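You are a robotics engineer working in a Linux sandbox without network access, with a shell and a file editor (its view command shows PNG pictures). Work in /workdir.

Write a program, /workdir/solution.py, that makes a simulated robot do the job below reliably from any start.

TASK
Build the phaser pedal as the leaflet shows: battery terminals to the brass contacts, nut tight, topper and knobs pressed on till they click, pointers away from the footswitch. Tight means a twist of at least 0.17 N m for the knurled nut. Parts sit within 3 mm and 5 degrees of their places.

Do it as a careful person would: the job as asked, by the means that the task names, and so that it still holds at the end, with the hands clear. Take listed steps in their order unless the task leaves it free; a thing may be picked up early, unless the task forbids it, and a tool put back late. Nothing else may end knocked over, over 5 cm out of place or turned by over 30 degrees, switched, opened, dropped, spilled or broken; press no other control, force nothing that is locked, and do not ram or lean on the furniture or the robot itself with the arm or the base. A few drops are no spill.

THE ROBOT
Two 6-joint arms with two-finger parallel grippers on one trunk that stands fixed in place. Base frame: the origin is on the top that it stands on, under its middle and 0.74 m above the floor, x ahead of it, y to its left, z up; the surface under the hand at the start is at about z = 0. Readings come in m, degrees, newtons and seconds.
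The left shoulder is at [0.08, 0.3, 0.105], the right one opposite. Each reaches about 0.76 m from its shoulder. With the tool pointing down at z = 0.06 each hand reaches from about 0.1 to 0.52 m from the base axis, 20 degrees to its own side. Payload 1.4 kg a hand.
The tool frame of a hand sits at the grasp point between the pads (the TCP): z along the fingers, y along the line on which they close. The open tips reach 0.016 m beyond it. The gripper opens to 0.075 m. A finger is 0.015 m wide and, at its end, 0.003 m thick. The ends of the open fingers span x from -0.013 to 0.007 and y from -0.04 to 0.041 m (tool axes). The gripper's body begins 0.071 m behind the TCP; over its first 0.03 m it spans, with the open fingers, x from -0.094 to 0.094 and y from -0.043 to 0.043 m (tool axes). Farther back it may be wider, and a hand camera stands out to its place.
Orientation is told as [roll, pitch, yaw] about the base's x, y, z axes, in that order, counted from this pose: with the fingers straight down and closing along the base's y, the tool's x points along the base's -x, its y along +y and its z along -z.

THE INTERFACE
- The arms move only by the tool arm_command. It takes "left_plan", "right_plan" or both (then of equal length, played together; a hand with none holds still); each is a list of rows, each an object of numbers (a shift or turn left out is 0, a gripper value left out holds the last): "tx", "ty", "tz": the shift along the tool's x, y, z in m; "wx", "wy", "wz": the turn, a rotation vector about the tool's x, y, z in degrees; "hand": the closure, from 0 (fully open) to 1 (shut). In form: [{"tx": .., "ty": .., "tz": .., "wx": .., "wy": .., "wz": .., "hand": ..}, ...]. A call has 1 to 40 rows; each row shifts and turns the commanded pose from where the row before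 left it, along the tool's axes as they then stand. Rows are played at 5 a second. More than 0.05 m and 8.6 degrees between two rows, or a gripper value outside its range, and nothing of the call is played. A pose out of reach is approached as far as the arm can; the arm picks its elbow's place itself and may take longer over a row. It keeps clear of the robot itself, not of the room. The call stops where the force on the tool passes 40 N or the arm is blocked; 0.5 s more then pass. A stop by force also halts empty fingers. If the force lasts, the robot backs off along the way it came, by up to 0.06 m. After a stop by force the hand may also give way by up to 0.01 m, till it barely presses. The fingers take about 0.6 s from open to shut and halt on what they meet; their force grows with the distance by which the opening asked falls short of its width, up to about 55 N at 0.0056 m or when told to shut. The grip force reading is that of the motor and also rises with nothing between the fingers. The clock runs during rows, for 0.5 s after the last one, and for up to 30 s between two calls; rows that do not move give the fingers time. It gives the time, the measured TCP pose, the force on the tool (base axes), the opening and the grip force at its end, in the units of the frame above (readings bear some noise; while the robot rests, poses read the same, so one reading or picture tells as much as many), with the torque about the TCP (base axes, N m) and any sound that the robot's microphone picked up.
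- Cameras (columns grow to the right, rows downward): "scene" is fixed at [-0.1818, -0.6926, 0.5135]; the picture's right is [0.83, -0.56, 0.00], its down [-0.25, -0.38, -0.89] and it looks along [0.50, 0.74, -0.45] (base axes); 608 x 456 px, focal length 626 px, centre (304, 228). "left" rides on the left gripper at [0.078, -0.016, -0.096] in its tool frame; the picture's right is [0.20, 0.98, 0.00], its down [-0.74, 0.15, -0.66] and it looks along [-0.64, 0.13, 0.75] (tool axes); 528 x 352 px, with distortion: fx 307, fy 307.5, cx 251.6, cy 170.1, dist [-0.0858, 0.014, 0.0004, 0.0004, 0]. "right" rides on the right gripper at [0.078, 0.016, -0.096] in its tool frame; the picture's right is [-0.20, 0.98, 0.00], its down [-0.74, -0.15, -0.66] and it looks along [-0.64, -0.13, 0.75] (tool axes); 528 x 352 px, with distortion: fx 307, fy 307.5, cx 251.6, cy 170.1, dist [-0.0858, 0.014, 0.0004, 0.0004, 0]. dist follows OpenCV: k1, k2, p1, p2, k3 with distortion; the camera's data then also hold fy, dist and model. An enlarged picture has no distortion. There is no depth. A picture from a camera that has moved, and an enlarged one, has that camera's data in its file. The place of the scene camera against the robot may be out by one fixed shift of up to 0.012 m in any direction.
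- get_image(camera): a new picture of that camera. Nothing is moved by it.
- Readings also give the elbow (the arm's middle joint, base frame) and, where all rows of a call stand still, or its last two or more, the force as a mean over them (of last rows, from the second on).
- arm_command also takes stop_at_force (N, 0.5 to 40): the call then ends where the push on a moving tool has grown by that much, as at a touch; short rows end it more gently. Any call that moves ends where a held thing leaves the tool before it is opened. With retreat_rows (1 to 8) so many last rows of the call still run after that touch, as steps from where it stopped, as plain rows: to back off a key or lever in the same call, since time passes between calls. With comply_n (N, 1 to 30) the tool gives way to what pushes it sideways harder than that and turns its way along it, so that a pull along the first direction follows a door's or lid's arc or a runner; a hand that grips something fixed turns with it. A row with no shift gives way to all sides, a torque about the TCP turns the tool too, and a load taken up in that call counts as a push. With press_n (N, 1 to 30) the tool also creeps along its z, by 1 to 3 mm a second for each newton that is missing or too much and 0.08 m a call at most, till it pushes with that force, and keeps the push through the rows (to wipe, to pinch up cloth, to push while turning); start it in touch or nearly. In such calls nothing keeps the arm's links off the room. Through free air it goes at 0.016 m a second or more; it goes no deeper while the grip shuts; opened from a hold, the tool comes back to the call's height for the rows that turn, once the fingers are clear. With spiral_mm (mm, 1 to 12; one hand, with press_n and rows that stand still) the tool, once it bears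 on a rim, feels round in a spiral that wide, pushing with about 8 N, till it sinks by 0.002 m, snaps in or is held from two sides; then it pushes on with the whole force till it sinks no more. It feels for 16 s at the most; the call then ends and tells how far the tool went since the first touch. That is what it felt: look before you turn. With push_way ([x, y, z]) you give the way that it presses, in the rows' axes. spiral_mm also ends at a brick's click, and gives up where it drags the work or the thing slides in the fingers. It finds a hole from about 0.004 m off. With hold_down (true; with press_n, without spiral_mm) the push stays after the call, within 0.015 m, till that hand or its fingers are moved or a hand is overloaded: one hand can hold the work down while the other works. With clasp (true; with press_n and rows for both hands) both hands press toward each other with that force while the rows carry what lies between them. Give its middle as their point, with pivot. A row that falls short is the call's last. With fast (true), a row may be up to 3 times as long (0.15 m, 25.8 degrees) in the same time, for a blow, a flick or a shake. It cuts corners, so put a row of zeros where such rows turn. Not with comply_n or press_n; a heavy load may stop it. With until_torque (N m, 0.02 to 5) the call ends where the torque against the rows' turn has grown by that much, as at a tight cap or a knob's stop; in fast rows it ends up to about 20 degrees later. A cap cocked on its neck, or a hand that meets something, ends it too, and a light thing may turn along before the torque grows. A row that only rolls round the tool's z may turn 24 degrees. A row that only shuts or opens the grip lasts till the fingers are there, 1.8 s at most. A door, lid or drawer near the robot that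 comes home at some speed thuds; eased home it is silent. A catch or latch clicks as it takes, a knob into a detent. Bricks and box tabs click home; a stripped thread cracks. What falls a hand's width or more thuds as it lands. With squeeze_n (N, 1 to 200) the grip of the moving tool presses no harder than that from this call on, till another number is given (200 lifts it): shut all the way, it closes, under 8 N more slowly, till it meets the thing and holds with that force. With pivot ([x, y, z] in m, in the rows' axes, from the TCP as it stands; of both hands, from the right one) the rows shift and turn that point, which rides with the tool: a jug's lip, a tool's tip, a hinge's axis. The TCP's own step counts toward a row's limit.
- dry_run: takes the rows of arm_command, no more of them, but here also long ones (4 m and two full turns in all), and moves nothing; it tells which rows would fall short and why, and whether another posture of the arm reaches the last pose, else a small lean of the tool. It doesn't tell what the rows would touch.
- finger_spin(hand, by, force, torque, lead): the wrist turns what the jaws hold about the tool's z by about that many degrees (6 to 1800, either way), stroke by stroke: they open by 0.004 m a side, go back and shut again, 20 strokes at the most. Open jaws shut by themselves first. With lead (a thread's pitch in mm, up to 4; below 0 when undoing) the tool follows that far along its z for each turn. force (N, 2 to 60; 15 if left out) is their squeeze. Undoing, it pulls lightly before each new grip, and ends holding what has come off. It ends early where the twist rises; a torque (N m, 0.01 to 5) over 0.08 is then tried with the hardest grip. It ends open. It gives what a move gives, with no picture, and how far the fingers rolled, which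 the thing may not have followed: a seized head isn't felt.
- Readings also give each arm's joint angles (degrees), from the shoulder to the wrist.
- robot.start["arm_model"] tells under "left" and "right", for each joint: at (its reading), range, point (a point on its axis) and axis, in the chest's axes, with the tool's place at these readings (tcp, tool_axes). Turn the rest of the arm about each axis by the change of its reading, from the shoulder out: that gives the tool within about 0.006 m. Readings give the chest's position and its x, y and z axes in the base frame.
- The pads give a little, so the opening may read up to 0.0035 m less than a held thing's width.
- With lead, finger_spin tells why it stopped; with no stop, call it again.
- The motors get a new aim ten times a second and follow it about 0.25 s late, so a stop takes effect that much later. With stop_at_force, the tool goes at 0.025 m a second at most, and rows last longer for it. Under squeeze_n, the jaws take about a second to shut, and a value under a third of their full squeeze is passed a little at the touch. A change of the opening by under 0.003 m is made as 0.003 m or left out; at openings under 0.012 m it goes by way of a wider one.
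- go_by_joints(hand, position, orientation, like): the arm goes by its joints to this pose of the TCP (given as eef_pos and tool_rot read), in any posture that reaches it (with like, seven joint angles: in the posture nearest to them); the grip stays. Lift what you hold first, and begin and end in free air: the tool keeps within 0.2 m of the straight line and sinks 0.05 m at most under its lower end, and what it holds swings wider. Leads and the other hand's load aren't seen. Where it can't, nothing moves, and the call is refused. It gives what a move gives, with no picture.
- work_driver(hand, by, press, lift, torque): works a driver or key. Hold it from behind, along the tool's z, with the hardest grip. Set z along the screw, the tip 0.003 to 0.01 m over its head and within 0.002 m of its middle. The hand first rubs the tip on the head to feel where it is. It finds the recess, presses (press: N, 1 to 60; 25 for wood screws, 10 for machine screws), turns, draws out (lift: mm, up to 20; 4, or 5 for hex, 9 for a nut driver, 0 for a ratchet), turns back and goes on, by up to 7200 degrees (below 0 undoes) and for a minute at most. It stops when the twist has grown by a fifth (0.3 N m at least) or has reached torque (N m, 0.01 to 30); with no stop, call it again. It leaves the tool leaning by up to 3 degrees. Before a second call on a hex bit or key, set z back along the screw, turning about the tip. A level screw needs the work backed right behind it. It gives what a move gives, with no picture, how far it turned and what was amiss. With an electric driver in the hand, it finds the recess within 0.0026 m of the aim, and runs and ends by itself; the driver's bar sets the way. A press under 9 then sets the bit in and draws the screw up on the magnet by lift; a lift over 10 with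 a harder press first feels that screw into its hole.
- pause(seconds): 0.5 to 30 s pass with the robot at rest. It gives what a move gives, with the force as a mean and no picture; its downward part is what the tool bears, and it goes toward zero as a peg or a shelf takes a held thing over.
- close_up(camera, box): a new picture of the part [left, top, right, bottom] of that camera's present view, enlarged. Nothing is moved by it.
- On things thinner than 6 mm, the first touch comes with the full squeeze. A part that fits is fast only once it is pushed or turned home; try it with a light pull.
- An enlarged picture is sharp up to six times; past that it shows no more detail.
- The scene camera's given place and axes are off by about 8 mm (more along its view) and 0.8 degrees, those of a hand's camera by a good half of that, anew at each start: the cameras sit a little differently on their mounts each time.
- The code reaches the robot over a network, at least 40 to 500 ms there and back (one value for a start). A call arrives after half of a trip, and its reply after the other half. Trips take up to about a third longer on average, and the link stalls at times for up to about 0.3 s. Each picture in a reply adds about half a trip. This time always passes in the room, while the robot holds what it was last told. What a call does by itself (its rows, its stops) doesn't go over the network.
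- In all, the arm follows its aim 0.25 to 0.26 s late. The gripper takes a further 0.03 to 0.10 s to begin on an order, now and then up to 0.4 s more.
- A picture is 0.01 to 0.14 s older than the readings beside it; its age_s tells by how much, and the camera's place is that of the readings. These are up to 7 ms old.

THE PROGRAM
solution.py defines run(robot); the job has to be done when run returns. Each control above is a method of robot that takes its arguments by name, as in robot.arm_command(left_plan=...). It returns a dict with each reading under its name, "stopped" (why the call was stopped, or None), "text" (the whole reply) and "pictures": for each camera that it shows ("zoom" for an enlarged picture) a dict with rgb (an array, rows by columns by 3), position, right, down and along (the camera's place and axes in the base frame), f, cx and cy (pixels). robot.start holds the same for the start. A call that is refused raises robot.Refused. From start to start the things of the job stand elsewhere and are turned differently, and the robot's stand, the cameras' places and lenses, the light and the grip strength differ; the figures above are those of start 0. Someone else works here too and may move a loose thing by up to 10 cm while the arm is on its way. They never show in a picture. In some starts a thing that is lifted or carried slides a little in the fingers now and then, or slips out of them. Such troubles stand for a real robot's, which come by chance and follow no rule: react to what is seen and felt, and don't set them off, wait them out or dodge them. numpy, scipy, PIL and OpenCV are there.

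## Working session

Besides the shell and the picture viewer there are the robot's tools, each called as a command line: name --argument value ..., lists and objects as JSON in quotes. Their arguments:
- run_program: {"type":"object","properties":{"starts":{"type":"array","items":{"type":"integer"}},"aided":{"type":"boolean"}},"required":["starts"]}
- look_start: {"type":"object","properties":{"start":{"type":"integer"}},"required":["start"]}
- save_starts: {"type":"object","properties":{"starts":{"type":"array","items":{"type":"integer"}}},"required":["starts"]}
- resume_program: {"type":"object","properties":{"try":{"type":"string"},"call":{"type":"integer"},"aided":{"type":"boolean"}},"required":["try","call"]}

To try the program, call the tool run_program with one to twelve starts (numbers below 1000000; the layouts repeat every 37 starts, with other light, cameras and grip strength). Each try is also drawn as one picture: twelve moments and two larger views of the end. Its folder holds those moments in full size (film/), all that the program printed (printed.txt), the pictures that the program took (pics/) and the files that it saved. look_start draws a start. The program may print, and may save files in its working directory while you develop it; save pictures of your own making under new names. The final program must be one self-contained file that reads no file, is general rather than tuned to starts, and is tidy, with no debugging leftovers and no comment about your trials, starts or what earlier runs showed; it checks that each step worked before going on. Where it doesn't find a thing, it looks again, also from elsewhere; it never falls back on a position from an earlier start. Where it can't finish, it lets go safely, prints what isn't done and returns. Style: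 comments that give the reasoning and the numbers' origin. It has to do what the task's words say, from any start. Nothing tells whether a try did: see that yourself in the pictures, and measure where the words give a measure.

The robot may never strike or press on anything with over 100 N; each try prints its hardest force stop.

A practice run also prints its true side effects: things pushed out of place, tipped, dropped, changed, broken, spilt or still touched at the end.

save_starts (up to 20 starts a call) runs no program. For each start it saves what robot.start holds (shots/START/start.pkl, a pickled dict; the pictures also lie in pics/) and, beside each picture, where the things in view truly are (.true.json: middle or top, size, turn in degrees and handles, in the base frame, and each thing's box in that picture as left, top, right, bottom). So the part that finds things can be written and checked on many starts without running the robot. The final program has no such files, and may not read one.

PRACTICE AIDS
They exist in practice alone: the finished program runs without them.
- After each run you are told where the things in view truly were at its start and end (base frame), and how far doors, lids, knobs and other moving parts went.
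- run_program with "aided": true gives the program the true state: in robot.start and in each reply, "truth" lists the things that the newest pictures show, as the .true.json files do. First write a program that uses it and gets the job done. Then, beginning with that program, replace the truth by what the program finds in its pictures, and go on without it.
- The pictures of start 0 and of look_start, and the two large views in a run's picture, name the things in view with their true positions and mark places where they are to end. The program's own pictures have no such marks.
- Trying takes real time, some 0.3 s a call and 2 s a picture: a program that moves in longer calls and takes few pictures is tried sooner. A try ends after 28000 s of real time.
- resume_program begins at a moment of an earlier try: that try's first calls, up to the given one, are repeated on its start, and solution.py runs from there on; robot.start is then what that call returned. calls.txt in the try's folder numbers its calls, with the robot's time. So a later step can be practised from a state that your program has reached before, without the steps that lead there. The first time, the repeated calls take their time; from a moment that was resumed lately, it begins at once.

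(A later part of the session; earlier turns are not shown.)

```bash
cd /workdir; cat src/f_eyes.py
```

```text
from d_parts import *
from e_arm import *


# ---------------------------------------------------------------------------------------------
# Seeing: a shape is slid over a picture till it locks on, then fitted in all six freedoms.
# ---------------------------------------------------------------------------------------------

def pixel_rates(picture, camera, at, points):
    """How these points of a thing move in the picture (N x 2 x 6) with each step of its pose."""
    arms = points @ at[:3, :3].T
    local = apply(inv(camera), arms + at[:3, 3])
    slope = np.stack([camera[:3, k] - local[:, k, None] / local[:, 2:] * camera[:3, 2] for k in (0, 1)], 1)
    slope *= picture.f / local[:, 2, None, None]
    return np.concatenate([slope, np.radians(np.cross(arms[:, None], slope))], 2)


class Sighting:
    """One thing in one picture, expected at a pose with a doubt (6 x 6) as the camera sees it."""

    def __init__(self, picture, shape, expected, doubt, screens):
        self.picture, self.shape, self.screens = picture, shape, screens
        self.camera = picture.camera.pose()
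        self.expected, self.doubt, self.at = expected, doubt + 1e-6 * np.eye(6), expected
        self.rough, self.match, self.length, self.whole = -1.0, 0.0, 0.0, 1.0

    def outline(self, spacing=4.0):
        return Outline(self.picture, self.camera, self.shape, self.at, self.screens, spacing)

    def surprise(self):
        step = gap(self.at, self.expected)
        return step @ np.linalg.solve(self.doubt, step)

    def merit(self):
        return self.match - self.surprise() / 400

    def lock(self, most=40):
        """Tries all likely shifts in the picture, for a few likely changes of size and turn."""
        outline = self.outline(5.0)
        if len(outline.points) < 8:
            return self
        some = slice(None, None, 1 + len(outline.points) // 160)
        pixels, weights, normals = outline.pixels[some], outline.weights[some], outline.normals[some]
        rates = pixel_rates(self.picture, self.camera, self.at, outline.points[some])
        shift = rates.mean(0)
        shift_doubt = shift @ self.doubt @ shift.T
        to_step = self.doubt @ shift.T @ np.linalg.inv(shift_doubt)

        # The ways in which the outline may still change once its shift is given, largest first.
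        values, vectors = np.linalg.eigh(self.doubt - to_step @ shift @ self.doubt)
        root = vectors * np.sqrt(np.maximum(values, 0))
        across = np.einsum("nk,nkj->nj", normals, rates) @ root
        _, sizes, ways = np.linalg.svd(across / np.sqrt(len(across)), full_matrices=False)
        # The edge maps forgive 2 pixels, so changes are tried 3 pixels apart.
        grids = [np.arange(-n, n + 1) * 3 / max(size, 1e-6) for size in sizes[:3] for n in [min(int(0.9 * size), 5)]]
        changes = np.stack(np.meshgrid(*grids), -1).reshape(-1, 3)
        changes = changes[np.argsort((changes ** 2).sum(1))[:most]]

        here = shift @ gap(self.at, self.expected)
        reach = np.clip(np.ceil(3.5 * np.sqrt(np.diag(shift_doubt)) / 2), 2, MARGIN).astype(int)
        shifts = 2.0 * np.stack(np.meshgrid(*[np.arange(-n, n + 1) for n in reach]), -1)
        unlikely = np.einsum("...i,ij,...j", shifts + here, np.linalg.inv(shift_doubt), shifts + here)
        maps = self.picture.edge_maps()
        turns = np.round(np.arctan2(normals[:, 1], normals[:, 0]) / np.pi * 8).astype(int) % 8
        self.length = outline.length(self.picture)
        best, share = -np.inf, min(1.0, 2 * self.length / outline.whole) ** 0.5
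        for change in changes:
            step = root @ ways[:3].T @ change
            corners = np.clip(np.round((pixels + rates @ step - 0.5) / 2), 0, self.picture.size // 2 - 1)
            score = np.zeros(unlikely.shape, np.float32)
            for (u, v), turn, weight in zip(corners.astype(int) + MARGIN - reach, turns, weights / weights.sum()):
                score += np.float32(weight) * maps[turn, v:v + len(score), u:u + score.shape[1]]
            # A tenth more of the outline on edges outweighs a pose that is three deviations off.
            score = score * share - (unlikely + change @ change) / 90
            spot = np.unravel_index(score.argmax(), score.shape)
            if score[spot] > best:
                best, best_step = score[spot], step + to_step @ shifts[spot]
        self.rough, self.at = float(best), nudge(self.at, best_step)
        return self

    def fit(self, spreads=(2.5, 1.5, 1.0)):
        """Draws the outline onto the nearest edges, heeding nearer ones (pixels) each round."""
        picture, firmness = self.picture, np.linalg.inv(self.doubt)
        for spread in spreads:
            outline = self.outline()
            if len(outline.points) < 8:
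                self.match = self.length = 0.0
                return self
            scale = outline.depth / picture.f       # millimetres a pixel
            spread = np.maximum(spread, 0.15 / scale)
            outline.find_edges(picture, int(np.ceil(2.5 * spread.max())))
            # An edge is good to a third of a pixel and a tenth of a millimetre, and errs alike along 5 mm.
            worth = np.minimum(4 * scale / 5, 1) / (0.35 ** 2 + (0.1 / scale) ** 2)
            for _ in range(4):
                miss, weight = outline.match(picture.project(self.camera, apply(self.at, outline.points))[0], spread)
                rates = np.einsum("nk,nkj->nj", outline.normals,
                                  pixel_rates(picture, self.camera, self.at, outline.points))
                self.sureness = rates.T @ (rates * (weight * worth)[:, None])
                pull = rates.T @ (weight * worth * miss) + firmness @ gap(self.expected, self.at)
                self.at = nudge(self.at, np.linalg.solve(self.sureness + firmness, pull))
        self.match = weight.sum() / outline.weights.sum()       # the share of the outline that lies on edges
        self.length, self.whole = outline.length(picture), outline.whole
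        return self


class Thing(Frame):
    """A part of the kit. It rides on nothing, on a hand or on the pedal's base."""

    def __init__(self, belief, name, kind, arm=None, on=None, seat=None):
        super().__init__(belief, None, np.eye(4), np.ones(6))
        self.name, self.kind, self.arm = name, kind, arm
        self.on, self.seat = on, seat       # the part that takes it, and its pose there
        self.found = self.fast = self.done = False      # fast: clicked on or on its thread, not to be lifted again
        self.fallen = False                 # whether it may lie any way up
        self.home = self.last = None        # where it was first seen, and where it was when it was lost

    def goal(self):
        return self.on.pose() @ self.seat

    def corners(self):
        return apply(self.pose(), self.kind.shape.corners())

    def miss(self):
        """The step from its seat to where it is, in the axes of the part that takes it."""
        return gap(inv(self.on.pose()) @ self.pose(), self.seat)

    def lose(self, fallen=False):
        self.hand_to(None, np.ones(6))
        self.found, self.fallen, self.last = False, self.fallen or fallen, self.pose()

    def play(self):
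        """How far it may have moved unseen: shoved over the table, slid along the fingers, or settled in its seat."""
        if self.parent is None:
            return np.array([5, 5, 0, 0, 0, 4])
        return np.array([1.2, 0.4, 4, 1.5, 4, 1.5] if isinstance(self.parent, Arm) else [1.5, 1.5, 2.5, 4, 4, 4])

    def stand(self, at, spread, turn_spread):
        """Starts afresh, upright at about this place and heading: on its tray, or perhaps on the table."""
        height, height_spread = self.kind.stands
        self.put(None, pose((*at[:2, 3], height), yaw_of(at)), [spread, spread, height_spread, 0.15, 0.15, turn_spread])


CUBE = np.array(list(product(np.linspace(-1, 1, 5), repeat=3)))


def likeness(logs, colour):
    """From 0 to 1, how like a colour these are. The spreads cover colour casts, and shadows in brightness."""
    values = np.stack([logs[..., 0] - logs[..., 1], logs[..., 2] - logs[..., 1], logs[..., 1]], -1)
    off = (values[..., None, :] - np.reshape(colour, (-1, 3))) / (0.13, 0.17, 0.45)
    return np.exp(-0.5 * (off ** 2).sum(-1).min(-1)).astype(np.float32)


class Eyes:
    """Finds things in the hand cameras' pictures and keeps the belief up to date with them."""

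    GOOD_MATCH = 0.58       # a right fit has 0.7 to 0.85 of its outline on edges, a wrong one 0.2 to 0.5

    def __init__(self, belief, arms, things):
        self.belief, self.arms, self.things = belief, arms, things

    def others(self, thing):
        return [other for other in self.things if other.found and other is not thing]

    def screens(self, thing):
        """All that may hide a thing. The fingers are taken a little larger, as their shape is known less well."""
        return [(gripper_shape(arm.span()), arm.pose(), 0.8) for arm in self.arms] + \
               [(other.kind.shape, other.pose(), 0.15) for other in self.others(thing)]

    def learn(self, frame, camera, sighting, trust=1.0):
        """Hands a fit to the belief. A distance that is told from a size is no better than that size: 0.1 mm."""
        ray = sighting.at[:3, 3] - sighting.camera[:3, 3]
        flaws = np.diag([0.03, 0.03, 0.03, 0.1, 0.1, 0.1]) ** 2
        flaws[:3, :3] += np.outer(ray, ray) * (0.001 + 0.1 / np.ptp(sighting.shape.corners(), axis=0).max()) ** 2
        firmness = np.linalg.inv(sighting.doubt)
        soften = trust * np.linalg.inv(np.eye(6) + sighting.sureness @ flaws)
        pull = (sighting.sureness + firmness) @ gap(sighting.at, sighting.expected)
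        sureness = soften @ sighting.sureness
        seen = inv(sighting.camera) @ nudge(sighting.expected, np.linalg.solve(sureness + firmness, soften @ pull))
        self.belief.learn(frame.rates_from(camera), sureness, lambda: gap(camera.pose() @ seen, frame.pose()))

    def see_fingers(self, arm, picture):
        """The empty fingers show how the camera sits on its hand."""
        sighting = Sighting(picture, gripper_shape(arm.opening), arm.pose(), arm.doubt_from(arm.camera), [])
        if sighting.lock().fit().match > self.GOOD_MATCH:
            self.learn(arm, arm.camera, sighting, trust=0.1)
        trace(f"   fingers {arm.side} {sighting.match:.2f} s{sighting.surprise():.0f} {gap(arm.camera.local, arm.told_mount)}")  #DEV

    def sight(self, picture, thing, moved=(0,) * 6):
        """Fits a thing where it is believed to be, give or take what it may have moved on its parent.
        None where too little of that place is in view."""
        rates = thing.rates()[:, thing.slot] * moved
        doubt = thing.doubt_from(picture.camera) + rates @ rates.T
        sighting = Sighting(picture, thing.kind.shape, thing.pose(), doubt, self.screens(thing))
        outline = sighting.outline()
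        # A small piece will do to follow a thing, but could lock on to something else from farther off.
        vague = np.sqrt(np.trace(doubt[:3, :3])) > 5
        if outline.length(picture) < max(30, (0.4 if vague else 0.08) * outline.whole):
            return None
        if vague:
            sighting.lock()
        return sighting.lock().fit()

    def see(self, picture, thing):
        """Whether the picture shows a thing about where it is believed to be; None where it cannot tell."""
        sighting = self.sight(picture, thing)
        if sighting is None:
            return None
        # Some edges still match when a thing has been shoved or has slid, so a middling fit has to stand a contest.
        # Not so with a part in the other hand, of which the fingers may leave only a strip in view.
        if sighting.merit() < 0.72 and (thing.parent not in self.arms or thing.parent is picture.camera.parent):
            rival = self.sight(picture, thing, thing.play())
            if rival: trace(f"     rival {thing.name} {sighting.match:.2f} s{sighting.surprise():.0f} -> {rival.match:.2f} s{rival.surprise():.0f} len {rival.length:.0f} d{gap(rival.at, rival.expected)}{' SWITCH' if rival.merit() > max(sighting.merit() + 0.09, self.GOOD_MATCH + 0.04) else ''}")  #DEV
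            if rival and rival.merit() > max(sighting.merit() + 0.09, self.GOOD_MATCH + 0.04):
                thing.loosen(thing.play())
                sighting = rival
        good = bool(sighting.match > self.GOOD_MATCH and sighting.surprise() < 60)
        trace(f"   see {thing.name} {picture.camera.parent.side[0]}{picture.number} {sighting.rough:.2f}/{sighting.match:.2f} s{sighting.surprise():.0f} len {sighting.length:.0f} d{gap(sighting.at, sighting.expected)}{'' if good else ' FAILED'}", picture, sighting)  #DEV
        if good:
            self.learn(thing, picture.camera, sighting)
        return good

    def look(self, arm, *things, round_about=None):
        """Takes a picture, enlarged on some points or else on the first thing, and follows the things in it."""
        if round_about is None:
            round_about = things[0].corners()
        margin = 6 + 2 * np.sqrt(np.trace(things[0].doubt_from(arm.camera)[:3, :3]))
        picture = arm.picture(arm.box_round(round_about, margin))
        return [self.see(picture, thing) for thing in things]

    def colour_map(self, picture, thing):
        """For every other pixel: where a thing would be that shows there, how like its colour the pixel is,
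        and how many such pixels make a millimetre. What is out of reach or behind a hand does not count."""
        kind, camera = thing.kind, picture.camera.pose()
        pixels = np.stack(np.meshgrid(*[np.arange(0, n, 2) for n in picture.size]), -1)
        rays = np.dstack([(pixels - picture.centre) / picture.f, np.ones(pixels.shape[:2])]) @ camera[:3, :3].T
        depth = (kind.stands[0] + kind.mark[2] - camera[2, 3]) / np.minimum(rays[..., 2], -1e-3)
        places = camera[:3, 3] + rays * depth[..., None]
        free = (places[..., 0] > 80) & (places[..., 0] < 480) & (np.abs(places[..., 1]) < 430)
        for shape, at, _ in self.screens(thing)[:len(self.arms)]:
            free[free] = ~shape.hides(apply(inv(at), camera[:3, 3]), apply(inv(at), places[free]), 1.0)
        scale = picture.f / np.median(depth[free]) / 2 if free.any() else 1.0
        return places, likeness(picture.log[::2, ::2], kind.colour) * free, scale

    def spots(self, thing, places, like, wide):
        """The places, likeliest first, of patches of a thing's colour that are about so many pixels wide."""
        score = cv2.GaussianBlur(like, (0, 0), wide / 4) - 0.7 * cv2.GaussianBlur(like, (0, 0), wide)
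        # Round things are quick to try, and a cream knob on its pale tray stands out little.
        for _ in range(6 if thing.kind.period else 25):
            spot = np.unravel_index(score.argmax(), score.shape)
            if score[spot] < 0.07:
                return
            cv2.circle(score, spot[::-1], int(wide), 0, -1)
            if all(norm(other.pose()[:2, 3] - places[spot][:2]) > 12 for other in self.others(thing)):
                yield places[spot]

    @staticmethod
    def colours(sighting, at, points):
        """The picture's logarithms at these points of a thing that lies at this pose."""
        return sample(sighting.picture.log, sighting.picture.project(sighting.camera, apply(at, points))[0])

    def pointer_turn(self, kind, sighting):
        """By how much a knob's pointer is turned from its fitted pose; None where no such pointer shows."""
        points = np.stack([ring(0, 0, 17, radius, 120) for radius in (2.5, 3.5, 4.5, 5.5)])
        light = self.colours(sighting, sighting.at, points)[..., 1].mean(0)
        contrast = kind.pointer * (light - np.median(light))
        if contrast.max() < 0.2 or contrast.max() < -1.5 * contrast.min():
            return None
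        weights = np.maximum(contrast - contrast.max() / 2, 0)
        return pose(yaw=np.degrees(np.angle(weights @ np.exp(2j * np.pi * np.arange(120) / 120))))

    def dark_turn(self, kind, sighting):
        """The half turn of a box-like part that puts its dark places where the picture has them; None where the
        faces in view leave that open. Each is set against a place 10 mm along its face, in the same light."""
        corners, eye = kind.shape.corners(), sighting.camera[:3, 3]
        middle, size = corners.mean(0), np.ptp(corners, axis=0)
        points = np.vstack([kind.dark, kind.dark - 10 * np.sign(kind.dark) * (size == size.max())])
        turns = [pose(middle) @ np.diag([x, y, x * y, 1]) @ pose(-middle) for x in (1, -1) for y in (1, -1)]
        scores = []
        for turn in turns:
            at = sighting.at @ turn
            places = apply(at, points)
            shown = sighting.picture.inside(sighting.picture.project(sighting.camera, places)[0])
            # A face that is seen at a glancing angle tells nothing.
            shown &= ~kind.shape.hides(apply(inv(at), eye), apply(inv(at), places + 3 * unit(eye - places)), 0.5)
            for shape, other, _ in sighting.screens:
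                shown &= ~shape.hides(apply(inv(other), eye), apply(inv(other), places), 2.0)
            dark, plain = np.median(self.colours(sighting, at, points[:, None] + CUBE * 1.5)[..., 0], 1).reshape(2, -1)
            trace(f"       d {dark - plain} {shown.astype(int)}", level=4)  #DEV
            scores.append(np.where(dark < plain - 0.3, 1, -1)[shown.reshape(2, -1).all(0)].sum())
        trace(f"       dark {np.array(scores)}", level=3)  #DEV
        return turns[np.argmax(scores)] if max(scores) > max(sorted(scores)[-2], 0) else None

    def identify(self, kind, sighting, share):
        """Whether a fitted thing has its colour over some share, and its marks; these turn the fit the right way."""
        patch = self.colours(sighting, sighting.at, kind.mark + CUBE * kind.patch / 3)
        like = likeness(patch, kind.colour)
        trace(f"       colour {np.quantile(like, [0.75, 0.85, 0.95])} {np.median(patch[np.argsort(-like)[:20]] @ np.array([[1, 0, 0], [-1, -1, 1], [0, 1, 0]]), 0)}", level=3)  #DEV
        turn = np.eye(4)
        if kind.dark:
            turn = self.dark_turn(kind, sighting)
        elif kind.pointer and sighting.at[:3, 2] @ unit(sighting.camera[:3, 3] - sighting.at[:3, 3]) > 0.3:
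            turn = self.pointer_turn(kind, sighting)
        if turn is None or np.quantile(like, 1 - share) < 0.25:
            return False
        if not np.allclose(turn, np.eye(4)):
            sighting.at = sighting.expected = sighting.at @ turn
            sighting.fit()
        return True

    def guesses(self, picture, thing):
        """Fits of a thing, standing upright and turned any way, at the spots of its colour; the best first."""
        kind, screens, fits = thing.kind, self.screens(thing), []
        places, like, scale = self.colour_map(picture, thing)
        for place in self.spots(thing, places, like, kind.patch * scale):
            tries = []
            for turn in np.arange(0, kind.period, 12) if kind.period else [0]:
                at = pose(place, turn) @ pose(-np.array(kind.mark))
                thing.stand(at, kind.patch / 3, 4)
                doubt = thing.doubt_from(picture.camera)
                tries.append(Sighting(picture, kind.shape, thing.pose(), doubt, screens).lock(most=9))
            # A part that is nearly alike when turned gives several peaks; each of them gets a fit.
            rough = np.array([sighting.rough for sighting in tries])
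            fits += [tries[k] for k in np.nonzero(rough >= np.maximum(np.roll(rough, 1), np.roll(rough, -1)))[0]]
        good = []
        for sighting in sorted(fits, key=lambda s: -s.rough)[:7 if kind.period else 12]:
            sighting.lock().fit()
            known = self.identify(kind, sighting, 0.15)
            trace(f"     try {thing.name} {sighting.rough:.2f}/{sighting.match:.2f} {sighting.length / sighting.whole:.2f} {known} {sighting.at[:3, 3]} {yaw_of(sighting.at):.0f}", level=2)  #DEV
            if (known and sighting.match > self.GOOD_MATCH and sighting.length > 0.7 * sighting.whole
                    and tilt_of(sighting.at) < 20):
                good.append(sighting)
        return sorted(good, key=lambda s: -s.match - s.rough)

    def search(self, arm, picture, thing):
        """Looks for a thing anywhere in a picture. What seems to be it is made sure of in an enlargement."""
        thing.found, tried = False, []
        if thing.fallen:
            return self.search_fallen(arm, picture, thing)
        for guess in self.guesses(picture, thing):
            if len(tried) > 1 or any(norm(guess.at[:2, 3] - place) < 15 for place in tried):
                continue
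            tried.append(guess.at[:2, 3])
            near = arm.picture(arm.box_round(apply(guess.at, thing.kind.shape.corners()), 12))
            for best in self.guesses(near, thing)[:1]:
                if best.match > self.GOOD_MATCH + 0.05 and best.rough > 0.25:
                    best.at = best.at @ pose(yaw=wrap(yaw_of(best.at), thing.kind.period or 360) - yaw_of(best.at))
                    thing.stand(best.at, 50, 10)
                    best.expected, best.doubt = thing.pose(), thing.doubt_from(arm.camera)
                    self.learn(thing, arm.camera, best.fit((1.5, 1.0)))
                    trace(f"   found {thing.name} {arm.side[0]}{near.number} {best.rough:.2f}/{best.match:.2f} at {thing.pose()[:3, 3]} {yaw_of(thing.pose()):.1f}", near, best)  #DEV
                    thing.found = True
                    thing.home = thing.pose() if thing.home is None else thing.home
                    return True
        return False

    def floors(self, eye, ray):
        """The heights of what a thing seen along this ray may lie on: table, tray or base plate, or the shell's top."""
        heights = [5.0]
        for other in self.things:
            if other.found and other.kind is SHELL:
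                top = other.pose()[2, 3] + SHELL_HEIGHT
                x, y, _ = apply(inv(other.pose()), eye + ray * (top + 8 - eye[2]) / ray[2])
                heights += [top] * bool(abs(x) < 80 and abs(y) < 37)
        return heights

    def fallen_guesses(self, picture, thing, place):
        """Fits of a thing that lies any way up on the line of sight to a place; the best first."""
        kind, screens, eye = thing.kind, self.screens(thing), picture.camera.pose()[:3, 3]
        points, ray = np.vstack(kind.shape.solids), place - eye
        tries = []
        for floor, tilt, spin, turn in product(self.floors(eye, ray), kind.tilts, range(0, 360, 45), range(0, 360, 15)):
            # It may lean any way on something, but it lies on one of its four sides. Many ways look alike.
            if ((spin % 90 and tilt > 30) or (spin and (tilt % 180 == 0 or kind.period < 360))
                    or (turn and tilt % 180 == 0 and not kind.period)):
                continue
            at = pose(yaw=turn, pitch=tilt) @ pose(yaw=spin) @ pose(-np.array(kind.mark))
            at[:3, 3] += eye + ray * (floor - apply(at, points)[:, 2].min() - eye[2]) / ray[2]
            doubt = np.diag(np.square([kind.patch / 3, kind.patch / 3, 3 + kind.patch / 8, 8, 8, 6]))
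            tries.append(Sighting(picture, kind.shape, at, doubt, screens).lock(most=3))
        good = []
        # Seen edge-on, a part has a short outline, which matches by chance more easily.
        for sighting in sorted(tries, key=lambda s: -s.rough * s.length ** 0.5)[:25]:
            sighting.expected = sighting.at
            sighting.lock().fit((4.0, 2.5, 1.5, 1.0))
            known = tilt_of(sighting.at) < max(kind.tilts) + 25 and self.identify(kind, sighting, 0.06)
            trace(f"     fallen {thing.name} {sighting.rough:.2f}/{sighting.match:.2f} {sighting.length:.0f} {sighting.length / sighting.whole:.2f} {known} {sighting.at[:3, 3]} t{tilt_of(sighting.at):.0f} y{yaw_of(sighting.at):.0f}", level=2)  #DEV
            if known and sighting.match > self.GOOD_MATCH + 0.08 and sighting.length > 0.5 * sighting.whole:
                good.append(sighting)
        return sorted(good, key=lambda s: (0.5 - s.match) * s.length)

    def blobs(self, picture, thing, reach):
        """The middles of the patches of a thing's colour, whatever their shape; the nearest to where it fell first."""
        places, like, scale = self.colour_map(picture, thing)
        blobs = []
        for place in self.spots(thing, places, like, min(thing.kind.patch, 20) * scale):
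            for _ in range(4):
                weights = like ** 2 * (np.linalg.norm(places - place, axis=2) < 1.2 * reach)
                place = np.tensordot(weights, places, 2) / (weights.sum() + 1e-9)
            if all(norm(place - other) > reach / 2 for other in blobs):
                blobs.append(place)
        if thing.last is None:
            return blobs
        # What falls on a tray bounces a few centimetres, and someone may move it by ten.
        ways = {norm(place[:2] - thing.last[:2, 3]): place for place in blobs}
        return [ways[way] for way in sorted(ways) if way < 250]

    def search_fallen(self, arm, picture, thing):
        """Looks closely at the likeliest patches for a thing that may lie any way up."""
        reach = np.ptp(thing.kind.shape.corners(), axis=0).max() / 2
        for place in self.blobs(picture, thing, reach)[:2 if thing.kind.period else 4]:
            near = arm.picture(arm.box_round(place[None], reach + 18))
            for best in self.fallen_guesses(near, thing, place)[:1]:
                thing.put(None, best.at, [50, 50, 10, 10, 10, 10])
                best.expected, best.doubt = thing.pose(), thing.doubt_from(arm.camera)
                self.learn(thing, arm.camera, best.fit((1.5, 1.0)))
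                trace(f"   found fallen {thing.name} {arm.side[0]}{near.number} {best.rough:.2f}/{best.match:.2f} at {thing.pose()[:3, 3]} t{tilt_of(thing.pose()):.0f} y{yaw_of(thing.pose()):.1f}", near, best)  #DEV
                thing.found = True
                return True
        return False
```

```bash
cd /workdir; cat src/e_arm.py; cat src/z_dev.py
```

```text
from b_edges import *
from c_belief import *


# ---------------------------------------------------------------------------------------------
# The arms.
# ---------------------------------------------------------------------------------------------

class Trouble(Exception):
    """A step could not be done."""


def camera_pose(data):
    out = pose(1000 * np.array(data["position"]))
    out[:3, :3] = Rotation.from_matrix(np.c_[data["right"], data["down"], data["along"]]).as_matrix()
    return out


WIDEST = 75.0       # the gripper's opening
TIP = 16.0          # how far the fingertips reach beyond the TCP


class Arm(Uncertain):
    """One arm. Its true pose is its reading, corrected by six joint offsets and by the momentary slack."""

    JOINTS = [0, 1, 3, 4, 5, 6]     # the third of the seven readings is not a joint
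    # Friction lets each joint rest about this far (degrees) behind its aim, either way.
    PLAY = np.array([0.13, 0.25, 0.25, 0.22, 0.20, 0.15])
    # The joints act as springs of 80 and 10 N m a radian: their lag against the force read under a steady push.
    STIFFNESS = np.radians([80, 80, 80, 10, 10, 10])
    # What constant offsets leave unexplained: backlash and bending, which change as the arm moves.
    SLACK = np.array([0.9, 0.9, 0.9, 0.25, 0.25, 0.25])
    TOUCH = 5.0     # newtons; in free air, friction alone reads as an upward push of up to 4

    def __init__(self, robot, belief, side):
        self.robot, self.belief, self.side = robot, belief, side
        self.sign = 1 if side == "left" else -1
        start = robot.start
        model, chest = start["arm_model"][side], 1000 * np.array(start["chest position"])
        self.zero = np.array(model["at"])[self.JOINTS]
        self.range = np.array(model["range"])[self.JOINTS]
        self.points = chest + 1000 * np.array(model["point"])[self.JOINTS]
        axes = np.array(model["axis"])[self.JOINTS]
        self.axes = axes / np.linalg.norm(axes, axis=1, keepdims=True)
        self.home = pose(chest + 1000 * np.array(model["tcp"]))
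        self.home[:3, :3] = Rotation.from_matrix(np.array(model["tool_axes"]).T).as_matrix()

        # The tool is said to lie 2 to 6 degrees from its reading: about 2 degrees a joint.
        self.offsets, self.slack = np.zeros(6), np.zeros(6)
        self.offset_slot = belief.claim(np.full(6, 2.0), self.correct_offsets)
        self.slack_slot = belief.claim(self.SLACK, self.correct_slack)
        self.q = self.zero
        self.take(start)
        self.aim = self.q
        self.load, self.load_width, self.heard = None, 0.0, []

        self.lens = start["pictures"][side]
        self.told_mount = inv(self.chain(self.q)[0]) @ camera_pose(self.lens)
        self.camera = Frame(belief, self, self.told_mount, [6, 6, 6, 0.6, 0.6, 0.6])

    def correct_offsets(self, step):
        self.offsets = self.offsets + step

    def correct_slack(self, step):
        self.slack = self.slack + step

    def chain(self, q):
        """The tool's pose at these joint angles, and how it moves per degree of each joint."""
        link, points, axes = np.eye(4), [], []
        for point, axis, angle in zip(self.points, self.axes, np.radians(q - self.zero)):
            points.append(apply(link, point))
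            axes.append(link[:3, :3] @ axis)
            turn = np.eye(4)
            turn[:3, :3] = cv2.Rodrigues(axis * angle)[0]
            turn[:3, 3] = point - turn[:3, :3] @ point
            link = link @ turn
        tool = link @ self.home
        return tool, np.c_[np.radians(np.cross(axes, tool[:3, 3] - points)), axes].T

    def solve(self, tool, q):
        """The joint angles near q that give this pose, and how far they miss it."""
        for _ in range(40):
            now, rates = self.chain(q)
            miss = gap(tool, now)
            if norm(miss) < 1e-3:
                break
            step = np.linalg.solve(rates.T @ rates + 1e-3 * np.eye(6), rates.T @ miss)
            q = q + step * min(1, 20 / np.abs(step).max())
        return wrap(q), norm(miss)

    def pose(self):
        return nudge(self.chain(self.q + self.offsets)[0], self.slack)

    def rates(self):
        out = np.zeros((6, len(self.belief.cov)))
        out[:, self.offset_slot] = self.chain(self.q + self.offsets)[1]
        out[:, self.slack_slot] = np.eye(6)
        return out

    def swing_to(self, place):
        """The heading from the shoulder to a place."""
        x, y = place[:2] - self.points[0, :2]
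        return np.degrees(np.arctan2(y, x))

    def joints_for(self, tool, margin=0.0):
        """The joint readings at which the tool truly has this pose; None where it is out of reach."""
        # The search starts from the rest posture, swung toward the goal with the wrist rolled to suit.
        swing = self.swing_to(tool[:3, 3])
        guess = np.r_[-self.sign * swing, self.zero[1:5], self.sign * wrap(yaw_of(tool) - swing)]
        q, miss = self.solve(nudge(tool, -self.slack), guess)
        q = q - self.offsets
        inside = np.all((q > self.range[:, 0] + margin) & (q < self.range[:, 1] - margin))
        return q if miss < 0.1 and inside else None

    def reaches(self, *tools):
        """Plans keep two degrees from the joints' ends, for the corrections that later pictures bring."""
        return all(self.joints_for(tool, 2.0) is not None for tool in tools)

    def take(self, reply):
        """Takes in the readings. The farther the arm has moved, the less holds of its slack."""
        roll, pitch, yaw = reply[self.side + "_tool_rot"]
        q = self.solve(hand_pose(1000 * np.array(reply[self.side + "_eef_pos"]), yaw, pitch, roll),
                       np.array(reply[self.side + "_joint angles"])[self.JOINTS])[0]
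        self.forget(np.exp(-(8 + np.abs(q - self.q).sum()) / 150))      # the 8 stands for the reading's own noise
        self.q = q
        self.opening = 1000 * reply[self.side + "_gripper_width"]
        self.push, self.twist = reply[self.side + "_force"][2], reply[self.side + "_moment"][2]

    def forget(self, kept):
        self.slack = self.slack * kept
        self.belief.fade(self.slack_slot, kept, self.SLACK * np.sqrt(1 - kept ** 2))

    def span(self):
        """The true gap between the fingers; on a load the pads give, and it reads less."""
        return self.opening if self.load is None else max(self.opening, self.load_width)

    def box_round(self, points, margin):
        """The box of the camera's view that holds these points with a margin (mm) round them."""
        lens, size = self.lens, np.array(self.lens["rgb"].shape[1::-1])
        local = apply(inv(self.camera.pose()), points)
        if local[:, 2].min() < 30:
            return None
        flat = np.clip(local[:, :2] / local[:, 2:], -1.3, 1.3)
        flat = flat * (1 + lens["dist"][0] * (flat ** 2).sum(1, keepdims=True))
        pixels = lens["f"] * flat + (lens["cx"], lens["cy"])
        wanted = np.ptp(pixels, axis=0) + 2 * margin * lens["f"] / local[:, 2].mean()
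        half = size / 2 * np.clip((wanted / size).max(), 1 / 5.5, 1)       # sharp up to six times
        middle = np.clip((pixels.min(0) + pixels.max(0)) / 2, half, size - half)
        return np.r_[middle - half, middle + half]

    def picture(self, box=None):
        """The hand camera's view, or a box of it, without distortion."""
        self.forget(0.99)       # even at rest the joints creep, by some tenths of a millimetre a minute
        height, width = self.lens["rgb"].shape[:2]
        box = [0, 0, width, height] if box is None else [int(round(v)) for v in box]
        return Picture(self.robot.close_up(camera=self.side, box=box)["pictures"]["zoom"], self.camera)

    def rows(self, path):
        """One row for each set of joint aims. Rows count from the last aim, not from where the arm is."""
        rows, last = [], self.chain(self.aim)[0]
        for q in path:
            now = self.chain(q)[0]
            step = inv(last) @ now
            turn = Rotation.from_matrix(step[:3, :3]).as_rotvec(degrees=True)
            rows.append(dict(zip(("tx", "ty", "tz", "wx", "wy", "wz"), map(float, np.r_[step[:3, 3] / 1000, turn]))))
            last = now
        return rows

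    def call(self, control, rows, **options):
        try:
            return control(**{self.side + "_plan": rows}, **options)
        except self.robot.Refused as refusal:
            raise Trouble(f"the {self.side} arm refused a move ({refusal})") from refusal

    def clears(self, *tools):
        """Whether the arm can pass through these poses without meeting the robot's body; only the robot knows that."""
        aims = [self.aim] + [self.joints_for(tool) for tool in tools]
        if any(q is None for q in aims):
            return False
        path = [q for a, b in zip(aims, aims[1:]) for q in np.linspace(a, b, 2 + int(np.abs(b - a).max() / 25))[1:]]
        text = self.call(self.robot.dry_run, self.rows(path))["text"]
        trace(f"   dry {text[:260]}")   #DEV
        return "fall short" not in text

    def play(self, path, opening=None, **options):
        rows = self.rows(path)
        if opening is not None:
            rows[0]["hand"] = float(np.clip(1 - opening / WIDEST, 0, 1))
        reply = self.call(self.robot.arm_command, rows, **options)
        self.take(reply)
        self.aim = self.q if reply["stopped"] else path[-1]
        self.heard += [line for line in reply["text"].splitlines() if line.startswith("heard")]
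        # The pads give by 3.5 mm at most; fingers that have closed further than that have lost their hold.
        if self.load is not None and self.opening < self.load_width - 6:
            lost, self.load = self.load, None
            lost.lose(fallen=True)
            raise Trouble(f"the {lost.name} slipped out of the fingers")
        return reply

    def run(self, path, opening=None, **options):
        """Plays a path of any length and comes to rest."""
        path = path + path[-1:]
        for first in range(0, len(path), 40):
            reply = self.play(path[first:first + 40], opening, **options)
            if reply["stopped"]:
                break
        return reply

    def stay(self, rows=1, opening=None, **options):
        return self.play([self.aim] * rows, opening, **options)

    def route(self, tools, pace):
        """Joint aims, one a row, through these true poses at no more than pace (mm a row)."""
        path, begin, last, lag = [], self.pose(), self.q, self.aim - self.q
        for tool in tools:
            end = self.joints_for(tool)
            if end is None:
                raise Trouble(f"the {self.side} hand cannot reach {tool[:3, 3].round()}")
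            step = gap(tool, begin)
            # The aim leads each joint by its play, in the direction in which that joint has to go.
            moving = np.clip((end - last) / 0.15, -1, 1)
            lead = self.PLAY * moving + np.clip(lag, -self.PLAY, self.PLAY) * (1 - np.abs(moving))
            # A row may turn by 8.6 degrees; the eased middle of a leg is 1.3 times as fast as its mean.
            rates = np.array([self.chain(q)[1] @ (end + lead - last - lag) for q in np.linspace(last, end, 5)])
            shift, turn = np.linalg.norm(rates.reshape(-1, 2, 3), axis=2).max(0)
            count = max(2, int(np.ceil(1.3 * max(shift / pace, turn / 7.8))))
            share = np.cumsum(np.minimum(np.sin(np.pi * (np.arange(count) + 0.5) / count), 0.7))
            for part in share / share[-1]:
                q = last + part * (end - last)
                # The TCP lies 44 mm off the wrist's axis; it keeps to a straight line, except in a wide swing.
                if norm(step[3:]) < 15 or norm(step[:3]) < 30:
                    midway = self.chain(q + self.offsets)[0]
                    midway[:3, 3] = begin[:3, 3] + part * step[:3] - self.slack[:3]
                    q = self.solve(midway, q + self.offsets)[0] - self.offsets
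                path.append(q + lag + (lead - lag) * part)
            begin, last, lag = tool, end, lead
        return path

    def go(self, *tools, pace=35.0, opening=None, **options):
        """Moves through these true poses in free air."""
        reply = self.run(self.route(tools, pace), opening, **options)
        # Unless the hand has met something, more lag than friction explains is sag; the next move makes up for it.
        if self.push < self.TOUCH:
            self.aim = self.q + np.clip(self.aim - self.q, -1.5 * self.PLAY, 1.5 * self.PLAY)
        if reply["stopped"] or "leant on" in reply["text"] or norm(gap(tools[-1], self.pose())[:3]) > 25:
            raise Trouble(f"the {self.side} hand was held up on its way")

    def bearing(self, q, force):
        """How far beyond q the joints must aim for the tool to push straight down, without leaning or sliding."""
        return -force * np.degrees(self.chain(q + self.offsets)[1][2]) / 1000 / self.STIFFNESS

    def press(self, tool, force, pace=5.0, **options):
        """Moves the aim at pace (mm a row) to where the tool would push that hard at this true pose."""
        q = self.joints_for(tool)
        if q is None:
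            raise Trouble(f"the {self.side} hand cannot reach {tool[:3, 3].round()}")
        return self.ease(q + self.bearing(q, force), pace, **options)

    def ease(self, aim, pace, **options):
        way = norm(gap(self.chain(aim)[0], self.chain(self.aim)[0]))
        return self.run(list(np.linspace(self.aim, aim, 2 + int(way / pace)))[1:], **options)

    def relax(self, opening=None):
        """Takes the push off, and only then opens the fingers."""
        if np.any(np.abs(self.aim - self.q) > 2 * self.PLAY):
            self.ease(self.q, 8.0)
        return self.stay(1, opening)

    def roll(self, begin, by, twirl, force=0.0, **options):
        """Turns the tool about its own axis from the true pose begin, at twirl degrees a row, pushing with a force."""
        count = int(np.ceil(abs(by) / twirl)) + 1
        share = np.cumsum(np.r_[0, 0.5, np.ones(count - 2), 0.5])
        aims = [self.joints_for(begin @ pose(yaw=turn)) for turn in by * share / share[-1]]
        if any(q is None for q in aims):
            raise Trouble(f"the {self.side} hand cannot turn that far")
        lead = self.PLAY * np.clip(np.gradient(aims, axis=0) / 0.05, -1, 1)
        path = np.array([q + ahead + self.bearing(q, force) for q, ahead in zip(aims, lead)])
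        # What differs at the outset is made up over the first rows.
        path += np.outer(np.maximum(1 - np.arange(len(path)) / min(4, count), 0), self.aim - path[0])
        return self.run(list(path[1:]), fast=twirl > 8, **options)
# development harness
import pickle, os, time, io, traceback
np.set_printoptions(precision=2, suppress=True, linewidth=220)
DEV = dict(calls=0, pics=0, t=0.0, log=[], level=1, ov={}, truth={})
NM = {'pedal base': 'base', 'pedal jack': 'jack', 'block battery': 'battery', 'phaser circuit board': 'board', 'pedal shell': 'shell', 'knurled nut': 'nut', 'footswitch topper': 'topper', 'pointer knob': 'knob'}


def trace(msg, picture=None, sighting=None, level=1):
    if level <= DEV['level']:
        line = f"{DEV['calls']:3d} {DEV['t']:5.1f} {msg}"
        if not DEV.get('offline'):
            with open('trace.txt', 'a') as f:
                print(line, file=f)
        if DEV.get('offline') or not msg.startswith((' ', 'CHECK')):
            print(line, flush=True)
    if picture is not None and not DEV.get('offline'):
        DEV['log'].append(('fit', picture.number, msg, sighting.camera, sighting.at, sighting.outline(3.0).pixels.astype(np.float32), [k for k, v in globals().items() if isinstance(v, Kind) and v.shape is sighting.shape][:1], [(None if not isinstance(s, Shape) else ([k for k, v in globals().items() if isinstance(v, Kind) and v.shape is s] or [float(np.ptp(np.vstack(s.solids[:1] + s.solids[4:5])[:, 1]) - 12.84)])[0], a, g) for s, a, g in sighting.screens]))


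class Recorder:
    def __init__(self, robot):
        self.robot, self.start, self.Refused = robot, robot.start, robot.Refused

    def __getattr__(self, name):
        def call(**k):
            try:
                r = getattr(self.robot, name)(**k)
            except self.robot.Refused as e:
                trace(f'REFUSED {name} {e}')
                raise
            DEV['calls'] += 1
            DEV['t'] = r.get('time_s', DEV['t'])
            lite = {a: b for a, b in r.items() if a != 'pictures'}
            if name == 'close_up':
                DEV['pics'] += 1
                r['pictures']['zoom']['number'] = DEV['pics']
                lite['zoom'] = {a: b for a, b in r['pictures']['zoom'].items() if a != 'rgb'}
            elif name != 'dry_run':
                extra = [l for l in r['text'].split('\n') if l.strip() and not l.startswith(('time_s', 'left_', 'right_', 'chest')) and 'joints allow' not in l]
                opts = ' '.join(f'{a}={b}' for a, b in k.items() if not a.endswith('_plan') and a != 'push_way')
                side = k.get('hand') or ('left' if 'left_plan' in k else 'right')
                if opts or r['stopped'] or extra or DEV['level'] > 1:
                    trace(f"      {name} {opts} F{np.array(r[side + '_force'])} M{np.array(r[side + '_moment'])} w{1000 * r[side + '_gripper_width']:.1f} {r['stopped']} | {' '.join(extra)[:400]}")
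            for t in r.get('truth') or []:
                if t['name'] in NM:
                    DEV['truth'].setdefault(DEV['calls'], []).append(t)
            DEV['log'].append(('call', name, k, lite))
            return r
        return call


class Pk(pickle.Pickler):
    def persistent_id(self, o):
        if isinstance(o, Recorder):
            return 'ROBOT'
        if isinstance(o, (type, Kind)):
            for k, v in globals().items():
                if v is o:
                    return k


def checkpoint(job, name):
    trace(f'CHECKPOINT {name} at call {DEV["calls"]}')
    if not DEV.get('offline'):
        with open(f'ck{DEV["calls"]}.pkl', 'wb') as f:
            Pk(f).dump((job, name, DEV['calls']))


def restore(robot, path):
    class Up(pickle.Unpickler):
        def persistent_load(self, k):
            return robot if k == 'ROBOT' else globals()[k]
    job, name, DEV['calls'] = Up(open(path, 'rb')).load()
    return job


def show_truth(*names):
    if DEV['truth']:
        k = max(DEV['truth'])
        trace('TRUTH ' + ' | '.join(f"{NM[t['name']]} {np.array(t['centre']) * 1000} z{t['foot_top_z'][0] * 1000:.0f} y{t['yaw']:.0f} t{t['tilt']}" + ''.join(f' {a}={b}' for a, b in t.items() if a not in ('name', 'centre', 'size', 'yaw', 'tilt', 'foot_top_z', 'box')) for t in DEV['truth'][k] if not names or NM[t['name']] in names))


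final_run = run


def run(robot):
    t0 = time.time()
    robot = Recorder(robot)
    try:
        main(robot)
    except Exception:
        print(traceback.format_exc())
    finally:
        print('real', time.time() - t0, 'cpu', time.process_time())
        if not DEV.get('offline'):
            pickle.dump((robot.start, DEV['log']), open('log.pkl', 'wb'))


def truth(*names):
    t = DEV['truth'].get(max(DEV['truth'])) if DEV['truth'] else []
    return ' '.join(f"{NM[x['name']]} {np.array(x['centre']) * 1000} z{x['foot_top_z'][0] * 1000:.0f}-{x['foot_top_z'][1] * 1000:.0f} y{x['yaw']:.0f} t{x['tilt']}" for x in t if NM[x['name']] in names)


def extra(r):
    return ' '.join(l[:100] for l in r['text'].split('\n') if l.strip() and not l.startswith(('time_s', 'left_', 'right_', 'chest')) and 'joints allow' not in l)
```

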